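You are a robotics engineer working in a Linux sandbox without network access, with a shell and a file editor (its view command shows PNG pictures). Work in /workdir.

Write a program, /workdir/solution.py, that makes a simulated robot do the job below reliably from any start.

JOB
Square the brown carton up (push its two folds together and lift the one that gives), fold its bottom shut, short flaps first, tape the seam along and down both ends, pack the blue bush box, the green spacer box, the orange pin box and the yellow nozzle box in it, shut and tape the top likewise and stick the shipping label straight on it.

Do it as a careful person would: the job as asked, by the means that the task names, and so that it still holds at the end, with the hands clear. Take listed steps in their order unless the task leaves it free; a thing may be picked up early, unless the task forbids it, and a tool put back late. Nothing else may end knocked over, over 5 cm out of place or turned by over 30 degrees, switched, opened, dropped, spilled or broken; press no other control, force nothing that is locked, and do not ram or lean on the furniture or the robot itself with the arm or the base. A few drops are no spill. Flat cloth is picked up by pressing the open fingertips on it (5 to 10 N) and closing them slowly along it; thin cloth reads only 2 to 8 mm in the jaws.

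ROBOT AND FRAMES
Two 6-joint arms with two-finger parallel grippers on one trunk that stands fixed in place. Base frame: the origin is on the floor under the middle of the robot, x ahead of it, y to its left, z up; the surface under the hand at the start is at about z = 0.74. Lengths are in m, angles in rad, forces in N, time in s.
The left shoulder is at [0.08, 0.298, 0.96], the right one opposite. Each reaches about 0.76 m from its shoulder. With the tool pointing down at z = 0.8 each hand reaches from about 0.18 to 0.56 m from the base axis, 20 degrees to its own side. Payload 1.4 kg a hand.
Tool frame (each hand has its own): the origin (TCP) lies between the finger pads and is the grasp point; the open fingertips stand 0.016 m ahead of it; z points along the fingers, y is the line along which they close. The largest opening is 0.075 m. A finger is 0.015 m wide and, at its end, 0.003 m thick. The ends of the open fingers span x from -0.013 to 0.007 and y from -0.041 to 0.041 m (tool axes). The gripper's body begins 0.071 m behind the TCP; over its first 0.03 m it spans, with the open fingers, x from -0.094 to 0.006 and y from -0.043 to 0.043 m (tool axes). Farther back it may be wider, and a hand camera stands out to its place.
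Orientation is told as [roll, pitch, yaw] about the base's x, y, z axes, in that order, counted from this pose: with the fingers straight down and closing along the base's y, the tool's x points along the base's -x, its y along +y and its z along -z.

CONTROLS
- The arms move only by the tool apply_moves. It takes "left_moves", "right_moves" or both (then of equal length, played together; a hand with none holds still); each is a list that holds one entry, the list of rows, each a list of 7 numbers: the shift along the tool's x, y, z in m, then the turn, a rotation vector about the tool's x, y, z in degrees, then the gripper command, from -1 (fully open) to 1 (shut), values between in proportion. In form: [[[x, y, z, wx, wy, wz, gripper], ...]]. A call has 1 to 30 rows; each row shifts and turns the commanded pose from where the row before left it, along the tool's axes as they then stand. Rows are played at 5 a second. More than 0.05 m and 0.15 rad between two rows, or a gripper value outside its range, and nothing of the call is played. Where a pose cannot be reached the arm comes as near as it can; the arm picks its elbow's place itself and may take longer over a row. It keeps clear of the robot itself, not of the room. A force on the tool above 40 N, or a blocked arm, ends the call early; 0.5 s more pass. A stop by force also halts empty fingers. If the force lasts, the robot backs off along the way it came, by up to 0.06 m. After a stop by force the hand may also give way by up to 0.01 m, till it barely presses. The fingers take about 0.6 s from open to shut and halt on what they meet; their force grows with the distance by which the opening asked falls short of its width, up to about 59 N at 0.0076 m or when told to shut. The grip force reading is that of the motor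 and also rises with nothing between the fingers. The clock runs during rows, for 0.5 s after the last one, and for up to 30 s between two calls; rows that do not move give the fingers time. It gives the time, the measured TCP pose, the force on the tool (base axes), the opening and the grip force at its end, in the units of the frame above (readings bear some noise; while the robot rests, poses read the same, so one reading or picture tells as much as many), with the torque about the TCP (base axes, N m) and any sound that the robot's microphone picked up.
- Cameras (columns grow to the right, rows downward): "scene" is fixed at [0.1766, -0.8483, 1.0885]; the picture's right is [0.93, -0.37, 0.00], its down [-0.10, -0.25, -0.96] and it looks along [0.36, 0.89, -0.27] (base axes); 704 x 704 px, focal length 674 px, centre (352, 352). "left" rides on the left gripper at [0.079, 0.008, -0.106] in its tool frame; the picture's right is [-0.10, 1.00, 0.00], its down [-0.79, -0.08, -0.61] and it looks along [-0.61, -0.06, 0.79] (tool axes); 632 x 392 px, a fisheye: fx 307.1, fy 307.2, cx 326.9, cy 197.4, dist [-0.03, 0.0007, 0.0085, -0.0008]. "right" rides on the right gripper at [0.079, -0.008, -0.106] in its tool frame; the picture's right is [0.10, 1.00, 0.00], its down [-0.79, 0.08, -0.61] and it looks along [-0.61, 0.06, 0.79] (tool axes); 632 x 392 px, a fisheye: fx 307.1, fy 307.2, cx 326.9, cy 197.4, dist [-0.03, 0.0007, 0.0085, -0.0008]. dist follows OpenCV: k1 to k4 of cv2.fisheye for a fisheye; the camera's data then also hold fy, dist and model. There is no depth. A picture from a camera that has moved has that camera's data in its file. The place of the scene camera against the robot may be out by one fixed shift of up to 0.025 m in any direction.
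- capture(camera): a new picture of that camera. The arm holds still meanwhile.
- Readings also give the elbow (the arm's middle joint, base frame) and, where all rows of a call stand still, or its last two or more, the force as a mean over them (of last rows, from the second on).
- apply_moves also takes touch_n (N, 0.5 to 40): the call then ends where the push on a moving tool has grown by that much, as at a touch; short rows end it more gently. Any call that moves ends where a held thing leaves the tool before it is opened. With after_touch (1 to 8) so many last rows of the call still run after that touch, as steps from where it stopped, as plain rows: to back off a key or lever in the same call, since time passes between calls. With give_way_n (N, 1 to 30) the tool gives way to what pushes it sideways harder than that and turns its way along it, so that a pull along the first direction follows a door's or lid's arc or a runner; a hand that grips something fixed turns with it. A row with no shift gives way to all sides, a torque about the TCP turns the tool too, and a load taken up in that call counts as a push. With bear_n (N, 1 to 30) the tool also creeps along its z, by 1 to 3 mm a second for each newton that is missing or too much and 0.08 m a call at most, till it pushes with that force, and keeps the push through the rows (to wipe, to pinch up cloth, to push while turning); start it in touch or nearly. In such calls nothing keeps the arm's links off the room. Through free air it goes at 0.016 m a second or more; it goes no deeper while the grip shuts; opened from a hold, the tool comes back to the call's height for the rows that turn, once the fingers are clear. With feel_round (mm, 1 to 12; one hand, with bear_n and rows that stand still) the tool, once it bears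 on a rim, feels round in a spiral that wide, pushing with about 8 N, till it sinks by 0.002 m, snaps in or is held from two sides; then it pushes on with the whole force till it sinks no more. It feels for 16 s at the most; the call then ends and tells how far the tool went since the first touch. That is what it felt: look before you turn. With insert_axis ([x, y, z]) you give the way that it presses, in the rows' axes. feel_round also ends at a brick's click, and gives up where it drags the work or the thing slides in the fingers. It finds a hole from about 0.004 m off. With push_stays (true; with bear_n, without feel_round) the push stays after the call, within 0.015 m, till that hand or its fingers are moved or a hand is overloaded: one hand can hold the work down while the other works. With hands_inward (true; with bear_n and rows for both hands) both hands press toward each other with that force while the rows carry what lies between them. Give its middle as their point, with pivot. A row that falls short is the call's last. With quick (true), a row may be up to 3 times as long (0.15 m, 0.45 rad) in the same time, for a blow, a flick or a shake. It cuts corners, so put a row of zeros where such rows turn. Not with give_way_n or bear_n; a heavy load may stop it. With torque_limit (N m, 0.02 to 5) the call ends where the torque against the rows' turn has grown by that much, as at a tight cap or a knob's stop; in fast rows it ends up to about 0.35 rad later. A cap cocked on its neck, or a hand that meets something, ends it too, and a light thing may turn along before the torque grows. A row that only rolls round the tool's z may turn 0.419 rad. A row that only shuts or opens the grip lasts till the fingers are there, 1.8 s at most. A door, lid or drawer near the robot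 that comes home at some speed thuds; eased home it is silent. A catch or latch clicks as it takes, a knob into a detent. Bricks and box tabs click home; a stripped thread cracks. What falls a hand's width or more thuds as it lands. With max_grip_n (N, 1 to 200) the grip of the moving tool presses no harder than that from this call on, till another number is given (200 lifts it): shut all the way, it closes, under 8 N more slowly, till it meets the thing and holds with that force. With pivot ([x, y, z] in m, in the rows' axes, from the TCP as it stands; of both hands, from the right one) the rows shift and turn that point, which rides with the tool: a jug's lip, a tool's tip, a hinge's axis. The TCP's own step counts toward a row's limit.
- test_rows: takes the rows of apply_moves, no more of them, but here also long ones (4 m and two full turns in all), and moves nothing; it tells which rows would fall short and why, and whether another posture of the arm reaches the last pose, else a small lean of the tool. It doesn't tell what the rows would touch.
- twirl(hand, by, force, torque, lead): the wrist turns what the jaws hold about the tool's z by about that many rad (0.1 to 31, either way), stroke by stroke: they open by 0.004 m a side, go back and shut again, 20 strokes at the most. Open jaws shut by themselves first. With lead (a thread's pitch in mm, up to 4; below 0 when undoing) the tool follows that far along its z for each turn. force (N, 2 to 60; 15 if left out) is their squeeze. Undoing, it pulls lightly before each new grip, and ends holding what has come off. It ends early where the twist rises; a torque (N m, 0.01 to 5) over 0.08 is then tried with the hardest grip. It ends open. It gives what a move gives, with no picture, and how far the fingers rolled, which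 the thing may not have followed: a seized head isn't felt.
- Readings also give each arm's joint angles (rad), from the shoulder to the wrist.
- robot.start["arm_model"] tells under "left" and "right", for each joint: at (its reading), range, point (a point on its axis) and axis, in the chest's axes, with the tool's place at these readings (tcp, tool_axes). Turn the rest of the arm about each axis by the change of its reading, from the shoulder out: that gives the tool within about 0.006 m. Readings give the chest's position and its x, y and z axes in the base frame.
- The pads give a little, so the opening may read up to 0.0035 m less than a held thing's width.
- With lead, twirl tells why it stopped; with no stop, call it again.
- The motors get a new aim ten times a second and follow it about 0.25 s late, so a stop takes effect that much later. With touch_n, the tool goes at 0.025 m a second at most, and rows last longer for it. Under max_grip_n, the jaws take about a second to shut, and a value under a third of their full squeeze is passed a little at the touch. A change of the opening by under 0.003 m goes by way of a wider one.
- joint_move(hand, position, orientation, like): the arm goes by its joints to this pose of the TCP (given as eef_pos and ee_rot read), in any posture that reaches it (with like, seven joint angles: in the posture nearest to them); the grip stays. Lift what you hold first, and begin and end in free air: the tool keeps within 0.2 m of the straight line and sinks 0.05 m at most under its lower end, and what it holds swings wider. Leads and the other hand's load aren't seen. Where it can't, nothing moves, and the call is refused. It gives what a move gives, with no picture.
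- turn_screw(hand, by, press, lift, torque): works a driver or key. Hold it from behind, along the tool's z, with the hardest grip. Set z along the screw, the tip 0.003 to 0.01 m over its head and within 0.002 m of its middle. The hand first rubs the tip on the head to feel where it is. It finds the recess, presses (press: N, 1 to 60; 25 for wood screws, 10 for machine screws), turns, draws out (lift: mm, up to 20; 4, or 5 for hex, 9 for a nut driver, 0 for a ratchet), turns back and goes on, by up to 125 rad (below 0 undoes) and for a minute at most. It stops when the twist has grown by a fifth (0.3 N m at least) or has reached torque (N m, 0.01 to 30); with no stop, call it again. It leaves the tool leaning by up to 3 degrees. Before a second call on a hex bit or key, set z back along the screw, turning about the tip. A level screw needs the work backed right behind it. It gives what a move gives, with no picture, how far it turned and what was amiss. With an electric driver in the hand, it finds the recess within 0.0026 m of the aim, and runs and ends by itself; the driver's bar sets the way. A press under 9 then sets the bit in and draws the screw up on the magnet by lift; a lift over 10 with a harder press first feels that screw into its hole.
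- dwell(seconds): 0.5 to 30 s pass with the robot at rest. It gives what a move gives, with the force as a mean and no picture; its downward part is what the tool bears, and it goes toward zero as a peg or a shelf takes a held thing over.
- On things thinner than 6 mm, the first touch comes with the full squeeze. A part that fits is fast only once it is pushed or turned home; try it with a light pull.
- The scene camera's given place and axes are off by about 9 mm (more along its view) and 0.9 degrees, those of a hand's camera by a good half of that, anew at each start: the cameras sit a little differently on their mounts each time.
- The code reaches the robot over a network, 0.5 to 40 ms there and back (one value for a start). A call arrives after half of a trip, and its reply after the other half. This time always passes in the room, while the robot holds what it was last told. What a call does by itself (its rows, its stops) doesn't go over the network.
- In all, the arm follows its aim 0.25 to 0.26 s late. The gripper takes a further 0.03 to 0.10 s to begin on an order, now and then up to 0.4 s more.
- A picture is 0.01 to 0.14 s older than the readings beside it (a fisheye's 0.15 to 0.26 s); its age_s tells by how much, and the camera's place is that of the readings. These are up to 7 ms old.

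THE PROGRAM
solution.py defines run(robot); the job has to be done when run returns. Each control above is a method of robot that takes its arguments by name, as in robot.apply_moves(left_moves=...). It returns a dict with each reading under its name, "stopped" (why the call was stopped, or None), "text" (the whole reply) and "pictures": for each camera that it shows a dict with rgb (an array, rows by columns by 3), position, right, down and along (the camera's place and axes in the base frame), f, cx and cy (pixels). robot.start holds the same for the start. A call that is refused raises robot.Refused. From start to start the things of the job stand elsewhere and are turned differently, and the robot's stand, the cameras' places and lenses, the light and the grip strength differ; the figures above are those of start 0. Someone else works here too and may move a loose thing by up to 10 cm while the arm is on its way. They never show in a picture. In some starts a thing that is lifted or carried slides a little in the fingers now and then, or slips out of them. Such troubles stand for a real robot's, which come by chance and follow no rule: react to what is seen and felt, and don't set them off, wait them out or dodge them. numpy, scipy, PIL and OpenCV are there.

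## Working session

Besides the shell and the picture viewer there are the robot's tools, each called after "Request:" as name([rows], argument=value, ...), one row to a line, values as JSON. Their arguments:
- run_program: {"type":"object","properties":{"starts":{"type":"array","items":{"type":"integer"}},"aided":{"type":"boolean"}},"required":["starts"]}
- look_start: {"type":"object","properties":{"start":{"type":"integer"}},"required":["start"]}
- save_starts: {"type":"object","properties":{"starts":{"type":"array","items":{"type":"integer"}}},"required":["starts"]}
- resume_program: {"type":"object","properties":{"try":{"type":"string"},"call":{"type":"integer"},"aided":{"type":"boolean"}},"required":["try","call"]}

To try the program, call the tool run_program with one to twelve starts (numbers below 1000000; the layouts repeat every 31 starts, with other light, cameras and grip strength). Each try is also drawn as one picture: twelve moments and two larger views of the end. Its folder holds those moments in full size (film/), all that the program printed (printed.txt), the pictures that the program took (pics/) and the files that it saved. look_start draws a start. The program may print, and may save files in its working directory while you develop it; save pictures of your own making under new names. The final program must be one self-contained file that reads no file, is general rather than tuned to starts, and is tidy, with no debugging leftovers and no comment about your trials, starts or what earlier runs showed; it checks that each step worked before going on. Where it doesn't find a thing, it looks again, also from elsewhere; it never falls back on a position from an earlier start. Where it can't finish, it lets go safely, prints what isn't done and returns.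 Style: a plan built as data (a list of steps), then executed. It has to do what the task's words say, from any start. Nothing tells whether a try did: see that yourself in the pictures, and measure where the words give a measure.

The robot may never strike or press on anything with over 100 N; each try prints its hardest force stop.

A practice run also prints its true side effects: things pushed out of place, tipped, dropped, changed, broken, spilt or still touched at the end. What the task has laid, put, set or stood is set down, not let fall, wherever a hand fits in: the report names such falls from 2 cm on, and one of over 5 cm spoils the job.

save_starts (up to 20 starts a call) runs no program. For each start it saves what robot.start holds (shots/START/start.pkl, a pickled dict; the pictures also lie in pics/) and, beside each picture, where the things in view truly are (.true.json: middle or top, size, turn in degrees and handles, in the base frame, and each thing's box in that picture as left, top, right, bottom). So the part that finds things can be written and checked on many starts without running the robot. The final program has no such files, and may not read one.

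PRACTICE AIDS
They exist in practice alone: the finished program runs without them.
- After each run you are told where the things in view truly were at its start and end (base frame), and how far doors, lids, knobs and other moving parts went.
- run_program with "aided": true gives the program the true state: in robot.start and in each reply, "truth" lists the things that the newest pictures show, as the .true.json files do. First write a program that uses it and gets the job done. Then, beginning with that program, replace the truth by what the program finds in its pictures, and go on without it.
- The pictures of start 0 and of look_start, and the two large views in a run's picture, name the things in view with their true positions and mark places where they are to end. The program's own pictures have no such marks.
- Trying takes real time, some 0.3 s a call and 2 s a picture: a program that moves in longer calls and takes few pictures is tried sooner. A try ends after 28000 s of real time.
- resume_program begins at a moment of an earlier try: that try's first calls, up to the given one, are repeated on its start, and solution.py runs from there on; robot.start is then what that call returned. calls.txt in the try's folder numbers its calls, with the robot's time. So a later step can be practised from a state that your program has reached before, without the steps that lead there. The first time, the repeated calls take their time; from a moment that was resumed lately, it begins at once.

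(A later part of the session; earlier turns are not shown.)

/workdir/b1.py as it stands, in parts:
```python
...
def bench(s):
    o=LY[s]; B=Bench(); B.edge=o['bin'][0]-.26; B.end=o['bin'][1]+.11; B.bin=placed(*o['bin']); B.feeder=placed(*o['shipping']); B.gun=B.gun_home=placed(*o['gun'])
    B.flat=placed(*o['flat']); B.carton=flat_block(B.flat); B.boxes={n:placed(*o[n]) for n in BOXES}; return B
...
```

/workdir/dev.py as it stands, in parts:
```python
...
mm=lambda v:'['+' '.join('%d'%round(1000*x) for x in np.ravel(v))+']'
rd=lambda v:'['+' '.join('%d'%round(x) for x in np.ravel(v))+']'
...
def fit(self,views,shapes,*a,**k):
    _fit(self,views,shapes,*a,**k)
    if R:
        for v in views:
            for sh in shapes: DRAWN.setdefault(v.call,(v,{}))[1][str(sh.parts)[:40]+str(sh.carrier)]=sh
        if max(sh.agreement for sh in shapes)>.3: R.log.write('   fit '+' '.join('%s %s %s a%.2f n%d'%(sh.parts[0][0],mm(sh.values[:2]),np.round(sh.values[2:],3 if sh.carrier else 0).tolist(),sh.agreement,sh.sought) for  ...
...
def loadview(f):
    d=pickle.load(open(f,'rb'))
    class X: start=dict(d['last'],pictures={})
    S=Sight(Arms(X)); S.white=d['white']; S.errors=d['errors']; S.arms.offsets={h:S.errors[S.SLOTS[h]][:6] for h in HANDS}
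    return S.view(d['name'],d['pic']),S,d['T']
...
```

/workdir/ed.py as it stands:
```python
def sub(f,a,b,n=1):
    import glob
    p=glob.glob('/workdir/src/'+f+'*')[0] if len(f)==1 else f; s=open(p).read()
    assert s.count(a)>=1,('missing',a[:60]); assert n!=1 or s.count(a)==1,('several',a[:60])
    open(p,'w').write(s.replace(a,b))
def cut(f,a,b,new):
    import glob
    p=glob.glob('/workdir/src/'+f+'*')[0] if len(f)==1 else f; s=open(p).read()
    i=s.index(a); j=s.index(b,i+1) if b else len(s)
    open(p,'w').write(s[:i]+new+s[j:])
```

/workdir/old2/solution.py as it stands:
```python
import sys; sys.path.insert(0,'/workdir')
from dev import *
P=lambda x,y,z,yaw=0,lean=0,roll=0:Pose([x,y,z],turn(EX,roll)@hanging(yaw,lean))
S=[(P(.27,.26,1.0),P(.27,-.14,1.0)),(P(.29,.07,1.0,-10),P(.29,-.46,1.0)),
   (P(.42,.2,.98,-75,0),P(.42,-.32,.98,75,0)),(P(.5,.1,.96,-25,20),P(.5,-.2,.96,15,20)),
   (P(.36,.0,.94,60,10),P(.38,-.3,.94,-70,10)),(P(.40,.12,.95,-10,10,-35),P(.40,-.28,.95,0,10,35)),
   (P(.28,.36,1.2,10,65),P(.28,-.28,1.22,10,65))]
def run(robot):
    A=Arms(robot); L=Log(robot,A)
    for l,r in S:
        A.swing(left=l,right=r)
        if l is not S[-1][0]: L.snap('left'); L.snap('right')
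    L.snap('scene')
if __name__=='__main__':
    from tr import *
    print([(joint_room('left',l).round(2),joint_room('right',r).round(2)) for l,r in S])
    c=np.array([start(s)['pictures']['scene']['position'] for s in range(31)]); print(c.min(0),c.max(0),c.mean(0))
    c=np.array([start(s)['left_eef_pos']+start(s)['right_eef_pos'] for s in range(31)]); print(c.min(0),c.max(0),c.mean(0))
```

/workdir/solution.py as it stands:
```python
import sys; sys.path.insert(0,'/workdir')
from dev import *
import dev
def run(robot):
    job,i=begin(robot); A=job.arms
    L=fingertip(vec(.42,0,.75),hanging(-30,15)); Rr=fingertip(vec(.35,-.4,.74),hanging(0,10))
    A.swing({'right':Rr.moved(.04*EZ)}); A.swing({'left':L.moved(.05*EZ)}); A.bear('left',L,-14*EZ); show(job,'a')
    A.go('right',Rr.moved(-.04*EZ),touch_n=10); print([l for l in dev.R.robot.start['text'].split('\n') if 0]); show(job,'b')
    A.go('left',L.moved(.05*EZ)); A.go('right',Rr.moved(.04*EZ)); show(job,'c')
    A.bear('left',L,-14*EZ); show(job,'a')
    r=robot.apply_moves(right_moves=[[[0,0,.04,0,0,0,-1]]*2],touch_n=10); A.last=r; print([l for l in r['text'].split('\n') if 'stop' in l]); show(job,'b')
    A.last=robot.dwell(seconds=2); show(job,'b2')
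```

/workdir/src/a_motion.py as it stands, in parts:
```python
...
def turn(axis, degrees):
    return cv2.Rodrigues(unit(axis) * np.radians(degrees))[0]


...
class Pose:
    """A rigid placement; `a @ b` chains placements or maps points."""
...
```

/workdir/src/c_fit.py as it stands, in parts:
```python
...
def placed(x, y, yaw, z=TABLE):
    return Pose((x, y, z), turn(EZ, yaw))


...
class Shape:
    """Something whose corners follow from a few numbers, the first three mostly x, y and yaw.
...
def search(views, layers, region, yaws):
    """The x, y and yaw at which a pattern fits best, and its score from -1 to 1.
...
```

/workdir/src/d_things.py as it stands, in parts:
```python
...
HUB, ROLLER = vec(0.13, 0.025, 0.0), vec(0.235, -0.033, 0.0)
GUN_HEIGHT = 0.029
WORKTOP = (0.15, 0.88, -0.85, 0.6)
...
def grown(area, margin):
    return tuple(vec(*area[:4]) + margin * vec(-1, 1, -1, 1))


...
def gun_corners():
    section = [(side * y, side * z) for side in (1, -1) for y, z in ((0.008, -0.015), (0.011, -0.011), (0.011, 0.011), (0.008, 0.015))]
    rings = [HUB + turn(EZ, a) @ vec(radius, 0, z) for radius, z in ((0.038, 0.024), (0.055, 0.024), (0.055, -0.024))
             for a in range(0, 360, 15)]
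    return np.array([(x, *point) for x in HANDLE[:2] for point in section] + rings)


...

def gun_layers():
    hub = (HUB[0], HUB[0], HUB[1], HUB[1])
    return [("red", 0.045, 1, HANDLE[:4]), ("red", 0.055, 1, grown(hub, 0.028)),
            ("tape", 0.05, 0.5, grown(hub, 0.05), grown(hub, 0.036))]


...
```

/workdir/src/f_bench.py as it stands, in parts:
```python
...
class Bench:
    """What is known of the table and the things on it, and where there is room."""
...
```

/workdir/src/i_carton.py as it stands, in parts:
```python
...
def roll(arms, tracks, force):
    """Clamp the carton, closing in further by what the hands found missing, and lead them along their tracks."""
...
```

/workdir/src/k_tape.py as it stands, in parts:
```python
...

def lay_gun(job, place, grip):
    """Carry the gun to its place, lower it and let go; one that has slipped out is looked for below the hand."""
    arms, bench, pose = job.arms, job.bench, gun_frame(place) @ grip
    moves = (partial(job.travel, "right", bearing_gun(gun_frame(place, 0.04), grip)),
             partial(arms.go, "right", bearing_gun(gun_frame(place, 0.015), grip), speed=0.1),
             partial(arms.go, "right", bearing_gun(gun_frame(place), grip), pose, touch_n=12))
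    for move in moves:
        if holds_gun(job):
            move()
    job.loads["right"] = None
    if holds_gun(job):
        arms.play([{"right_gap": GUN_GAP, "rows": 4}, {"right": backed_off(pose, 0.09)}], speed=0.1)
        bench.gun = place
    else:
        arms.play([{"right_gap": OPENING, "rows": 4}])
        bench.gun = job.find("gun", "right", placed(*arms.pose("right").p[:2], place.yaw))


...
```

View /workdir/m.png

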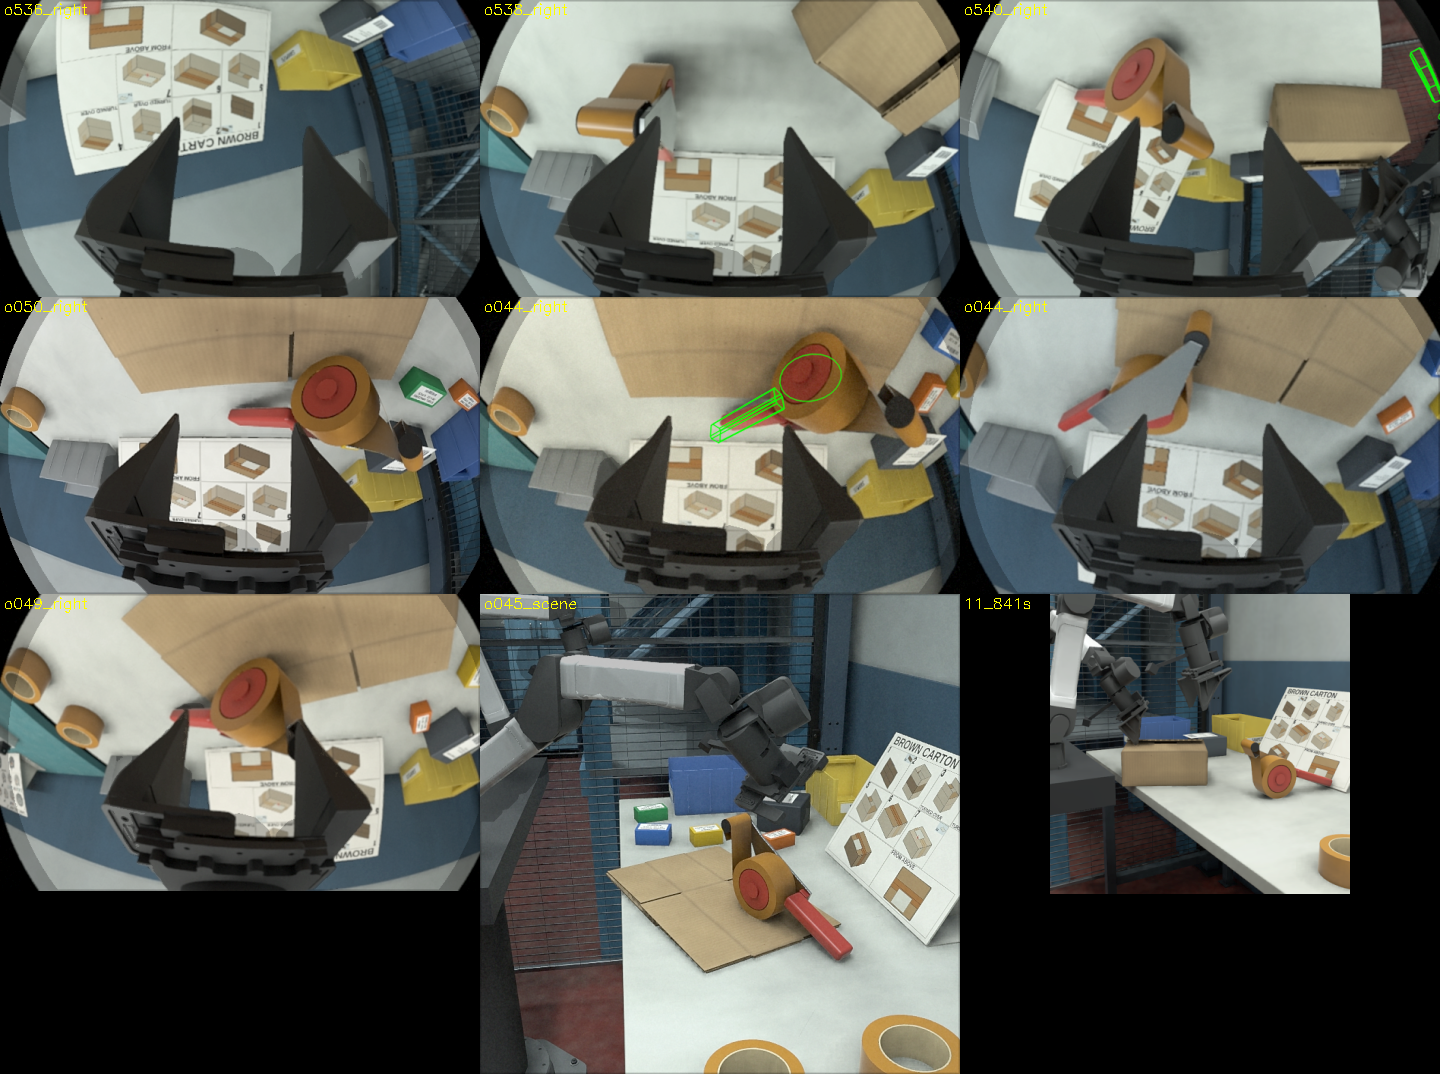

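```bash
cd /workdir && grep -n -A14 "^def evidence" src/c_fit.py; cat > e.py <<'EOF'
from ed import *
sub('d','''def gun_layers():''','''def fallen_gun(x, y, yaw, pitch=None):
    """The gun with its hub over a point: lying flat or, where it has a pitch, standing on the rim of its roll."""
    if pitch is None:
        return placed(x, y, yaw, TABLE + GUN_HEIGHT) @ Pose(-HUB)
    return placed(x, y, yaw, TABLE + ROLL_RADIUS) @ Pose(R=turn(EY, -pitch) @ turn(EX, -90)) @ Pose(-HUB)


def fallen_gun_shape(*values):
    corners = gun_corners()
    return Shape(lambda v: fallen_gun(*v) @ corners, GUN_PARTS, values, (*LOOSE, 15)[:len(values)])


def gun_layers():''')
sub('d','GUN_HEIGHT = 0.029','GUN_HEIGHT, ROLL_RADIUS = 0.029, 0.055')
sub('d','(0.055, 0.024), (0.055, -0.024))','(ROLL_RADIUS, 0.024), (ROLL_RADIUS, -0.024))')
sub('k','''def lay_gun(''','''def spot_fallen_gun(job, views):
    """The shape of the gun on the free part of the table, or None."""
    layers = [(colour, 0.055, 1, grown((0, 0, 0, 0), half)) for colour, half in (("tape", 0.06), ("red", 0.04))]
    x, y, _ = search(views, layers, (job.bench.edge + 0.04, job.bench.edge + 0.45, job.bench.roll.p[1] + 0.08, -0.1), [0])[0]
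    shapes = [fallen_gun_shape(x, y, yaw, *pitch) for yaw in range(0, 360, 30) for pitch in ((), (15,))]
    for shape in shapes:
        job.sight.fit(views, [shape], (30, 15, 6, 3))
    best = max(shapes, key=lambda shape: shape.agreement * shape.agreeing)
    return best if best.agreement > 0.45 else None


def lay_gun(''')
EOF
python3 e.py; cat > t.py <<'EOF'
from dev import *
from multiprocessing import Pool
def one(a):
    r,cs=a; V=[loadview('runs/%s/v%03d.pkl'%(r,c)) for c in cs]; x=[x for _,_,T in V for k,x in T.items() if 'gun' in k][-1]
    class J: sight=V[0][1]; bench=Bench()
    J.bench.edge={'22':.36,'55':.36,'3':.31,'5':.31,'18':.31,'1':.21,'13':.21}.get(r.split('start')[1],.26); J.bench.roll=placed(.4,-.8 if r[-2:] in('t7','13','55') else -.66,0)
    t=time.time(); s=spot_fallen_gun(J,[v[0] for v in V]); G=s and fallen_gun(*s.values)
    return '%s true %s y%d t%d: '%(r,mm(x['centre']),x['yaw'],x['tilt'])+('%s %s a%.2f n%d'%(mm(G@vec(.0934,.017,0)),rd(s.values[2:]),s.agreement,s.sought) if s else 'None')+' %.0fs'%(time.time()-t)
print('\n'.join(Pool(4).map(one,[('098_start18',(538,540)),('097_start22',(46,50,52)),('097_start5',(40,44,46)),('097_start0',(40,44,46)),('097_start55',(45,49,51)),('097_start1',(39,44,46)) ,('097_start3',(40,44,46)),('097_start7',(82,86,88)),('097_start13',(40,42,44)),('097_start13',(62,66,68))])))
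EOF
ls runs/097_start1/v04* runs/097_start1/v039* | tr '\n' ' '; OMP_NUM_THREADS=1 python3 t.py 2>&1 | tail -12
```

```text
205:def evidence(views, colour, points):
206-    """From -1 to 1: how far the views agree that the points show the colour."""
207-    votes, seen = 0.0, 0.3
208-    for view in views:
209-        pixels = view.project(points)
210-        votes = votes + sample((2.0 * view.mask(colour) - 1) * ~view.hidden, pixels)
211-        seen = seen + sample(~view.hidden, pixels)
212-    return votes / seen
213-
214-
215-def search(views, layers, region, yaws):
216-    """The x, y and yaw at which a pattern fits best, and its score from -1 to 1.
217-
218-    Each layer gives a colour, a height, a weight and a rectangle, less a second one if there is one."""
219-    half = int(1.42 * max(np.abs(layer[3]).max() for layer in layers) / CELL) + 1
runs/097_start1/v040.pkl runs/097_start1/v042.pkl runs/097_start1/v044.pkl runs/097_start1/v046.pkl runs/097_start1/v048.pkl The above exception was the direct cause of the following exception:

Traceback (most recent call last):
  File "/workdir/t.py", line 9, in <module>
    print('\n'.join(Pool(4).map(one,[('098_start18',(538,540)),('097_start22',(46,50,52)),('097_start5',(40,44,46)),('097_start0',(40,44,46)),('097_start55',(45,49,51)),('097_start1',(39,44,46)) ,('097_start3',(40,44,46)),('097_start7',(82,86,88)),('097_start13',(40,42,44)),('097_start13',(62,66,68))])))
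                    ~~~~~~~~~~~^^^^^^^^^^^^^^^^^^^^^^^^^^^^^^^^^^^^^^^^^^^^^^^^^^^^^^^^^^^^^^^^^^^^^^^^^^^^^^^^^^^^^^^^^^^^^^^^^^^^^^^^^^^^^^^^^^^^^^^^^^^^^^^^^^^^^^^^^^^^^^^^^^^^^^^^^^^^^^^^^^^^^^^^^^^^^^^^^^^^^^^^^^^^^^^^^^^^^^^^^^^^^^^^^^^^^^^^^^^^^^^^^^^^^^^^^^^^^^^^^^^^^^^^^^^^^^^^^^^^^^^^^^^^^^^^
FileNotFoundError: [Errno 2] No such file or directory: 'runs/097_start1/v039.pkl'ls: cannot access 'runs/097_start1/v039*': No such file or directory
```

```bash
cd /workdir && ls && wc -l src/* && cat build.sh && cat t.py && ls runs | tail -30
```

```text
__pycache__
anch.pk
b1.py
b2.py
b3.py
b4.py
b5.py
b6.py
b7.py
benches.pk
build.sh
camerr.pk
dev.py
e.py
ed.py
fl.sh
g.py
h.py
k1.py
lay.png
lay.py
lay2.py
layouts.pk
lf.sh
lg.sh
m.png
m1.png
m2.png
matches.pk
mont.py
mv.py
o1.txt
o2.txt
old
old2
p1.py
p2.py
p3.py
p4.py
p5.py
p6.py
p7.py
parked.pk
ph.sh
pics
rows.pk
runs
s1.py
s2.py
s3.py
s4.py
shots
sim.py
solution.py
src
start0
t.py
t3.py
t4.py
t5.py
tr.py
tz.py
v.sh
z.png
   361 src/a_motion.py
   102 src/b_camera.py
   232 src/c_fit.py
   155 src/d_things.py
    70 src/e_poses.py
   175 src/f_bench.py
   187 src/g_job.py
   110 src/h_boxes.py
   329 src/i_carton.py
   210 src/j_flaps.py
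   273 src/k_tape.py
    46 src/l_pack.py
   171 src/m_label.py
    36 src/z_plan.py
  2457 total
#!/bin/bash
cd /workdir; cat src/*.py > final.py; python3 -m py_compile final.py && cp final.py solution.py; wc solution.py
from dev import *
from multiprocessing import Pool
def one(a):
    r,cs=a; V=[loadview('runs/%s/v%03d.pkl'%(r,c)) for c in cs]; x=[x for _,_,T in V for k,x in T.items() if 'gun' in k][-1]
    class J: sight=V[0][1]; bench=Bench()
    J.bench.edge={'22':.36,'55':.36,'3':.31,'5':.31,'18':.31,'1':.21,'13':.21}.get(r.split('start')[1],.26); J.bench.roll=placed(.4,-.8 if r[-2:] in('t7','13','55') else -.66,0)
    t=time.time(); s=spot_fallen_gun(J,[v[0] for v in V]); G=s and fallen_gun(*s.values)
    return '%s true %s y%d t%d: '%(r,mm(x['centre']),x['yaw'],x['tilt'])+('%s %s a%.2f n%d'%(mm(G@vec(.0934,.017,0)),rd(s.values[2:]),s.agreement,s.sought) if s else 'None')+' %.0fs'%(time.time()-t)
print('\n'.join(Pool(4).map(one,[('098_start18',(538,540)),('097_start22',(46,50,52)),('097_start5',(40,44,46)),('097_start0',(40,44,46)),('097_start55',(45,49,51)),('097_start1',(39,44,46)) ,('097_start3',(40,44,46)),('097_start7',(82,86,88)),('097_start13',(40,42,44)),('097_start13',(62,66,68))])))
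096_start11
096_start12
096_start16
096_start17
096_start19
096_start55
096_start7
096_start8
096_start9
097_start0
097_start1
097_start13
097_start22
097_start3
097_start5
097_start55
097_start7
098_start18
098_start19
098_start20
098_start22
098_start23
098_start25
098_start26
098_start27
098_start28
098_start29
098_start30
098_start55
099_start0
```

```bash
cd /workdir && cat src/k_tape.py
```

```text
GUN_GRIPS = [Pose((along, 0, -0.008), hanging(yaw, lean)) for along, yaw, lean in (
    (0.035, 0, 30), (0.035, 0, 45), (0.035, 0, 10), (0, 0, 47), (-0.035, 0, 47), (0, 180, 12), (-0.035, 180, 28), (0.04, 180, -11))]
TAPING_GRIP = GUN_GRIPS[-1]
# Skew and roll with which the handle can be met; the closing fingers turn it into line.
GUN_TWISTS = sorted(product((0, -20, 20, -38, 38), (0, -15, 15, -28, 28)), key=lambda twist: np.hypot(twist[0], 1.5 * twist[1]))
GUN_WEIGHT, GUN_MIDDLE = 5.0 * EZ, vec(0.1, 0.01, 0)
GUN_GAP = 0.07
# The gun is carried level as far as here, so that it does not swing out over the far part of the table.
GUN_STAGING = placed(0.5, -0.5, 150)
GUN_BALLS = np.vstack([chain((-0.045, 0, 0, 0.016), (0.06, 0, 0, 0.016), 5),
                       [(*(HUB + turn(EZ, a) @ vec(0.033, 0, 0)), 0.026) for a in range(0, 360, 45)],
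                       *(chain((0.185, 0, z, 0.013), (*ROLLER[:2], z, 0.013), 3) for z in (-0.013, 0.013))])
ROLLER_RADIUS = 0.012
FEELING = 2.5
END, TOP = HALF_LONG + ROLLER_RADIUS, 2 * BOARD + ROLLER_RADIUS

# The roller's way: along the seam, height, the gun's tilt, and its push along the seam and upward.
UP_FAR_END = ((END + 0.03, 0.03, 10, 0, 0), (END + 0.025, -0.041, 3, 0, 0), (END + 0.008, -0.041, 3, 0, 0),
              *((END, z, 3, -5, 0) for z in (-0.041, -0.041, -0.036, -0.025, -0.014, -0.003, 0.007)),
              (END + 0.005, 0.011, 3, 0, 0), (END, TOP + 0.015, 10, 0, 0))
FAR_HALF = ((0.119, TOP + 0.012, 15, 0, 0), *((u, TOP, 15, 0, -6) for u in (0.119, 0.115, *np.linspace(0.11, 0.03, 6))))
NEAR_HALF = tuple((u, TOP, tilt, 0, -6) for u, tilt in np.linspace((0.015, 17), (-0.115, 45), 9))
DOWN_NEAR_END = ((-0.125, TOP + 0.012, 48, 0, 0), (-END - 0.028, TOP + 0.004, 52, 0, 0), (-END - 0.028, -0.014, 55, 0, 0),
                 (-END - 0.016, -0.016, 55, 0, 0), (-END, -0.016, 55, FEELING, 0),
                 *(dab for z in (-0.016, -0.011, -0.022, -0.031, -0.04) for dab in
                   ((-END - 0.005, z, 55, 0, 0), (-END, z, 55, 5, 0))))
TEAR_OFF = ((-END - 0.02, -0.05, 50, 0, 0), (-END - 0.05, -0.01, 20, 0, 0), (-END - 0.03, 0.09, 20, 0, 0))
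SEAM = ([(vec(u, 0, 2 * BOARD), EZ) for u in np.linspace(-0.11, 0.11, 12)]
        + [(vec(end * HALF_LONG, 0, z), end * EX) for end in (-1, 1) for z in (-0.008, -0.023, -0.038)])


class Slipped(Exception):
    """The tape gun has left the fingers."""


def gun_frame(place, lift=0.0):
    return place.moved((GUN_HEIGHT + lift) * EZ)


def bearing_gun(gun, grip, push=(0, 0, 0)):
    """What to command so that the gun stands at its pose while its roller pushes."""
    return loaded("right", gun @ grip, GUN_WEIGHT + push, gun @ ROLLER, np.cross(gun.R @ (GUN_MIDDLE - ROLLER), GUN_WEIGHT))


def gun_on(carton, along, z, tilt):
    """The gun with its roller over the seam, the handle leading toward the near end by `tilt`."""
    R = turn(EY, -tilt) @ np.column_stack([-EZ, EX, -EY])
    return carton @ Pose(vec(along, 0, z) - R @ ROLLER, R)


def holds_gun(job):
    return 0.014 < job.arms.width("right") < 0.028


def check_gun(job):
    if not holds_gun(job):
        raise Slipped


def gun_reach(grip, *places):
    return min(joint_room("right", backed_off(gun_frame(place) @ grip, distance)) for place in places for distance in (0, 0.07))


def gun_rest(bench):
    """A place near the gun where it can be taken the way round that taping needs."""
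    obstacles = bench.obstacles("gun", "handle", "table", "carton") + [standing_block(bench.work, 0.035)]

    def merit(place):
        reach = min(gun_reach(grip, place) for grip in (GUN_GRIPS[0], TAPING_GRIP))
        room = min(thing.clearance(carried(gun_frame(place), GUN_BALLS)) for thing in obstacles)
        shift, angle = bench.gun.apart(place)
        return min(reach, 0.2) + 5 * min(room, 0.03, place.p[0] - bench.edge) - 0.5 * shift - 0.03 * angle

    return max((bench.gun.moved(vec(x, y, 0)).turned(EZ, angle) for angle in range(0, 91, 10)
                for x in (0, -0.03, 0.03, -0.07, -0.12, -0.17) for y in (0, -0.04, -0.08, 0.04, 0.08)), key=merit)


def take_gun(job, take, grip):
    """Grip and lift the gun; False where it has been moved meanwhile or does not stay in the fingers."""
    arms, bench = job.arms, job.bench
    job.travel("right", backed_off(gun_frame(bench.gun) @ take, 0.09), GUN_GAP)
    bench.gun = job.find("gun", "right", bench.gun)
    pose = gun_frame(bench.gun) @ take
    if not np.all(np.less(arms.aim("right").apart(backed_off(pose, 0.09)), (0.02, 0.15))):
        return False
    bench.gun_home = bench.gun_home or bench.gun
    if not arms.go("right", backed_off(pose, 0.05), pose, speed=0.1):
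        arms.play([{"right_gap": 0.0, "rows": 5}], max_grip_n=200)
    if holds_gun(job):
        arms.go("right", *(bearing_gun(pose.moved(z * EZ) @ grip.inv(), grip) for z in (0, 0.012)), speed=0.08)
    if not holds_gun(job):
        arms.play([{"right_gap": GUN_GAP, "rows": 3}, {"right": backed_off(pose, 0.07)}])
        return False
    bench.gun_taken, bench.gun, job.loads["right"] = (bench.gun, grip), None, carried(grip.inv(), GUN_BALLS)
    return True


def spot_fallen_gun(job, views):
    """The shape of the gun on the free part of the table, or None."""
    layers = [(colour, 0.055, 1, grown((0, 0, 0, 0), half)) for colour, half in (("tape", 0.06), ("red", 0.04))]
    x, y, _ = search(views, layers, (job.bench.edge + 0.04, job.bench.edge + 0.45, job.bench.roll.p[1] + 0.08, -0.1), [0])[0]
    shapes = [fallen_gun_shape(x, y, yaw, *pitch) for yaw in range(0, 360, 30) for pitch in ((), (15,))]
    for shape in shapes:
        job.sight.fit(views, [shape], (30, 15, 6, 3))
    best = max(shapes, key=lambda shape: shape.agreement * shape.agreeing)
    return best if best.agreement > 0.45 else None


def lay_gun(job, place, grip):
    """Carry the gun to its place, lower it and let go; one that has slipped out is looked for below the hand."""
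    arms, bench, pose = job.arms, job.bench, gun_frame(place) @ grip
    moves = (partial(job.travel, "right", bearing_gun(gun_frame(place, 0.04), grip)),
             partial(arms.go, "right", bearing_gun(gun_frame(place, 0.015), grip), speed=0.1),
             partial(arms.go, "right", bearing_gun(gun_frame(place), grip), pose, touch_n=12))
    for move in moves:
        if holds_gun(job):
            move()
    job.loads["right"] = None
    if holds_gun(job):
        arms.play([{"right_gap": GUN_GAP, "rows": 4}, {"right": backed_off(pose, 0.09)}], speed=0.1)
        bench.gun = place
    else:
        arms.play([{"right_gap": OPENING, "rows": 4}])
        bench.gun = job.find("gun", "right", placed(*arms.pose("right").p[:2], place.yaw))


def gun_stage(bench, goal):
    """How to take the gun, how it then sits, and the place on the way to the goal up to which that grip reaches."""
    obstacles = bench.obstacles("gun", "handle", "table")
    stops = {share: bench.gun.toward(goal, share[1]).moved((share[0] - share[1]) * (goal.p - bench.gun.p))
             for share in product((1, 0.7, 0.4), (1, 0.75, 0.5, 0.25, 0))}
    stops = {share: stop for share, stop in stops.items()
             if share == (1, 1) or min(thing.clearance(carried(gun_frame(stop), GUN_BALLS)) for thing in obstacles) > 0.01}

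    def lack(place, grip):
        poses = [backed_off(gun_frame(place) @ grip, distance) for distance in (0, 0.07)]
        return max(6 * max(0.3 - joint_room("right", pose), 0) + 200 * max(0.012 - clearance("right", pose, GUN_GAP, obstacles), 0)
                   for pose in poses)

    def stages():
        for number, grip in enumerate(GUN_GRIPS):
            gain, stop = first_good(((sum(share) - lack(stop, grip), stop) for share, stop in stops.items()), 2)
            takes = ((grip.turned(EX, roll).turned(EZ, skew), np.hypot(skew, 1.5 * roll)) for skew, roll in GUN_TWISTS)
            ease, take = first_good(((-twist / 100 - lack(bench.gun, take), take) for take, twist in takes), 0)
            yield gain + ease - 0.01 * number, (take, grip, stop)

    return first_good(stages(), 1.9)[1]


def move_gun(job, goal):
    """Bring the lying gun to a place, in stages where no one grip reaches all the way."""
    bench = job.bench
    for attempt in range(8):
        if np.all(np.less(bench.gun.apart(goal), vec(0.016, 0.15) * (1 + attempt / 7))):
            return
        take, grip, stop = gun_stage(bench, goal)
        if take_gun(job, take, grip):
            lay_gun(job, stop, grip)
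            bench.gun = job.find("gun", "right", bench.gun)
    raise Failed("the tape gun cannot be brought to its place")


def ready_gun(job):
    """Take the gun the way round that taping needs; returns where it lay."""
    bench = job.bench
    for _ in range(5):
        if joint_room("right", gun_frame(bench.gun) @ TAPING_GRIP) < 0.05:
            move_gun(job, gun_rest(bench))
        if take_gun(job, TAPING_GRIP, TAPING_GRIP):
            return bench.gun_taken[0]
    raise Failed("the tape gun cannot be taken")


def return_gun(job):
    move_gun(job, job.bench.gun_home)


def seen_grip(job, grip):
    """How the gun truly sits in the fingers."""
    def slid(v):
        return Pose(R=turn(EY, v[2])) @ grip.inv() @ Pose((v[0], 0, v[1]))

    corners = gun_corners()
    shape = Shape(lambda v: slid(v) @ corners, GUN_PARTS, (0, 0, 0), (0.01, 0.001, 6), "right")
    job.sight.fit(job.sight.look("left", "scene"), [shape], (30, 15, 6, 3))
    return slid(shape.values).inv() if shape.agreement > 0.4 else grip


def roll_tape(job, way, grip, allowances):
    """Lead the roller along its way. For each push, `allowances` keeps what makes up for the arm's give
    across that push and for where the card was met along it. Card that is felt early shifts the rest of the way."""
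    arms, carton, early = job.arms, job.bench.standing, np.zeros(3)
    for along, z, tilt, ahead, up in way:
        gun, push = gun_on(carton, along, z, tilt).moved(early), carton.R @ vec(ahead, 0, up)
        shift = allowances.get((ahead, up), allowances[0, 0])
        trouble = arms.go("right", bearing_gun(gun.moved(shift), grip, push), speed=0.06)
        check_gun(job)
        miss = gun @ ROLLER - arms.pose("right") @ grip.inv() @ ROLLER
        if trouble and np.linalg.norm(miss) > 0.05:
            raise Failed("the tape gun was held up")
        inward = np.outer(push, push) / max(push @ push, 1)
        shift = (np.eye(3) - inward) @ (shift + 0.7 * miss) + inward @ (allowances[0, 0] - miss)
        allowances[ahead, up] = np.clip(shift, -0.025, 0.025)
        if ahead == FEELING and miss @ push > 0:
            early = -inward @ miss


def lay_strip(job):
    """Tape up the far end, along the seam and down the near end, while the left hand keeps the carton down.

    Returns how the gun sits in the fingers."""
    arms, carton = job.arms, job.bench.standing
    for gun in (gun_frame(GUN_STAGING, 0.04), gun_on(carton, *UP_FAR_END[0][:3])):
        job.travel("right", bearing_gun(gun, TAPING_GRIP))
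        check_gun(job)
    grip, allowances = seen_grip(job, TAPING_GRIP), {(0, 0): np.zeros(3)}
    roll_tape(job, UP_FAR_END, grip, allowances)
    grip = seen_grip(job, grip)
    roll_tape(job, FAR_HALF, grip, allowances)
    hold = carton @ fingertip(vec(0.03, 0.055, 2 * BOARD), hanging(-45, 37))
    aside = hold.moved(carton.R @ vec(-0.04, 0.12, 0.04))
    arms.play([{"left": straddle(carton)}, {"left": straddle(carton).ahead(-0.03)},
               {"left": straddle(carton, 0.02, 0.14).ahead(-0.03), "left_gap": 0.0}, {"left": aside}], speed=0.12)
    roll_tape(job, NEAR_HALF, grip, allowances)
    arms.go("left", hold.moved(0.03 * EZ), speed=0.12)
    arms.bear("left", hold, -15 * EZ)
    roll_tape(job, DOWN_NEAR_END + TEAR_OFF, grip, allowances)
    arms.go("left", hold, hold.moved(0.03 * EZ), aside, speed=0.12)
    return grip


def tape_contrast(views, carton, point, outward):
    """How many times as strongly coloured the seam is there as the card beside it; None where it is not seen."""
    row = carton @ (point + np.outer((-0.05, -0.04, 0.04, 0.05, -0.012, -0.004, 0.004, 0.012), EY))
    for view in sorted(views, key=lambda v: -unit(v.pose.p - row[0]) @ carton.R @ outward):
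        pixels = view.project(row)
        clear, colour = sample(view.hidden, pixels, 1) == 0, sample(view.saturation * view.value, pixels)
        if unit(view.pose.p - row[0]) @ carton.R @ outward > 0.15 and clear[:4].sum() > 1 and clear[4:].sum() > 1:
            return np.median(colour[4:][clear[4:]]) / max(np.median(colour[:4][clear[:4]]), 0.01)
    return None


def is_taped(job):
    """Look at the seam and both ends, from further places as long as a stretch is hidden."""
    bench, views = job.bench, []
    for left, right in (((-0.17, 0.06, 0.09), (0.22, -0.15, 0.06)), ((-0.12, 0.12, 0.15), (0.14, -0.13, 0.14))):
        for h, place in zip(HANDS, (left, right)):
            target = bench.standing @ vec(-0.05 * SIDE[h], 0, 0)
            job.travel(h, watching(h, target, bench.standing @ place)[0], OPENING)
        views += job.sight.look(*HANDS, "scene")
        find_carton(job, SHUT, SPRUNG[-1], views=views)
        contrasts = [tape_contrast(views, bench.standing, *spot) for spot in SEAM]
        if None not in contrasts:
            break
    return min(bench.flaps[1::2]) > 75 and all(contrast > 1.15 for contrast in contrasts if contrast is not None)


def tape_seam(job):
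    """Lay a strip, and a further one where the gun slips out or the strip does not cover the seam."""
    for _ in range(5):
        astride, place, grip = job.arms.aim("left"), ready_gun(job), TAPING_GRIP
        with suppress(Slipped):
            grip = lay_strip(job)
        lay_gun(job, place, grip)
        move_gun(job, place)
        if astride.apart(job.arms.aim("left"))[0] < 0.001 and is_held_shut(job):
            continue
        if is_taped(job):
            return
        fold_flaps(job)
    raise Failed("the tape does not cover the seam")
```

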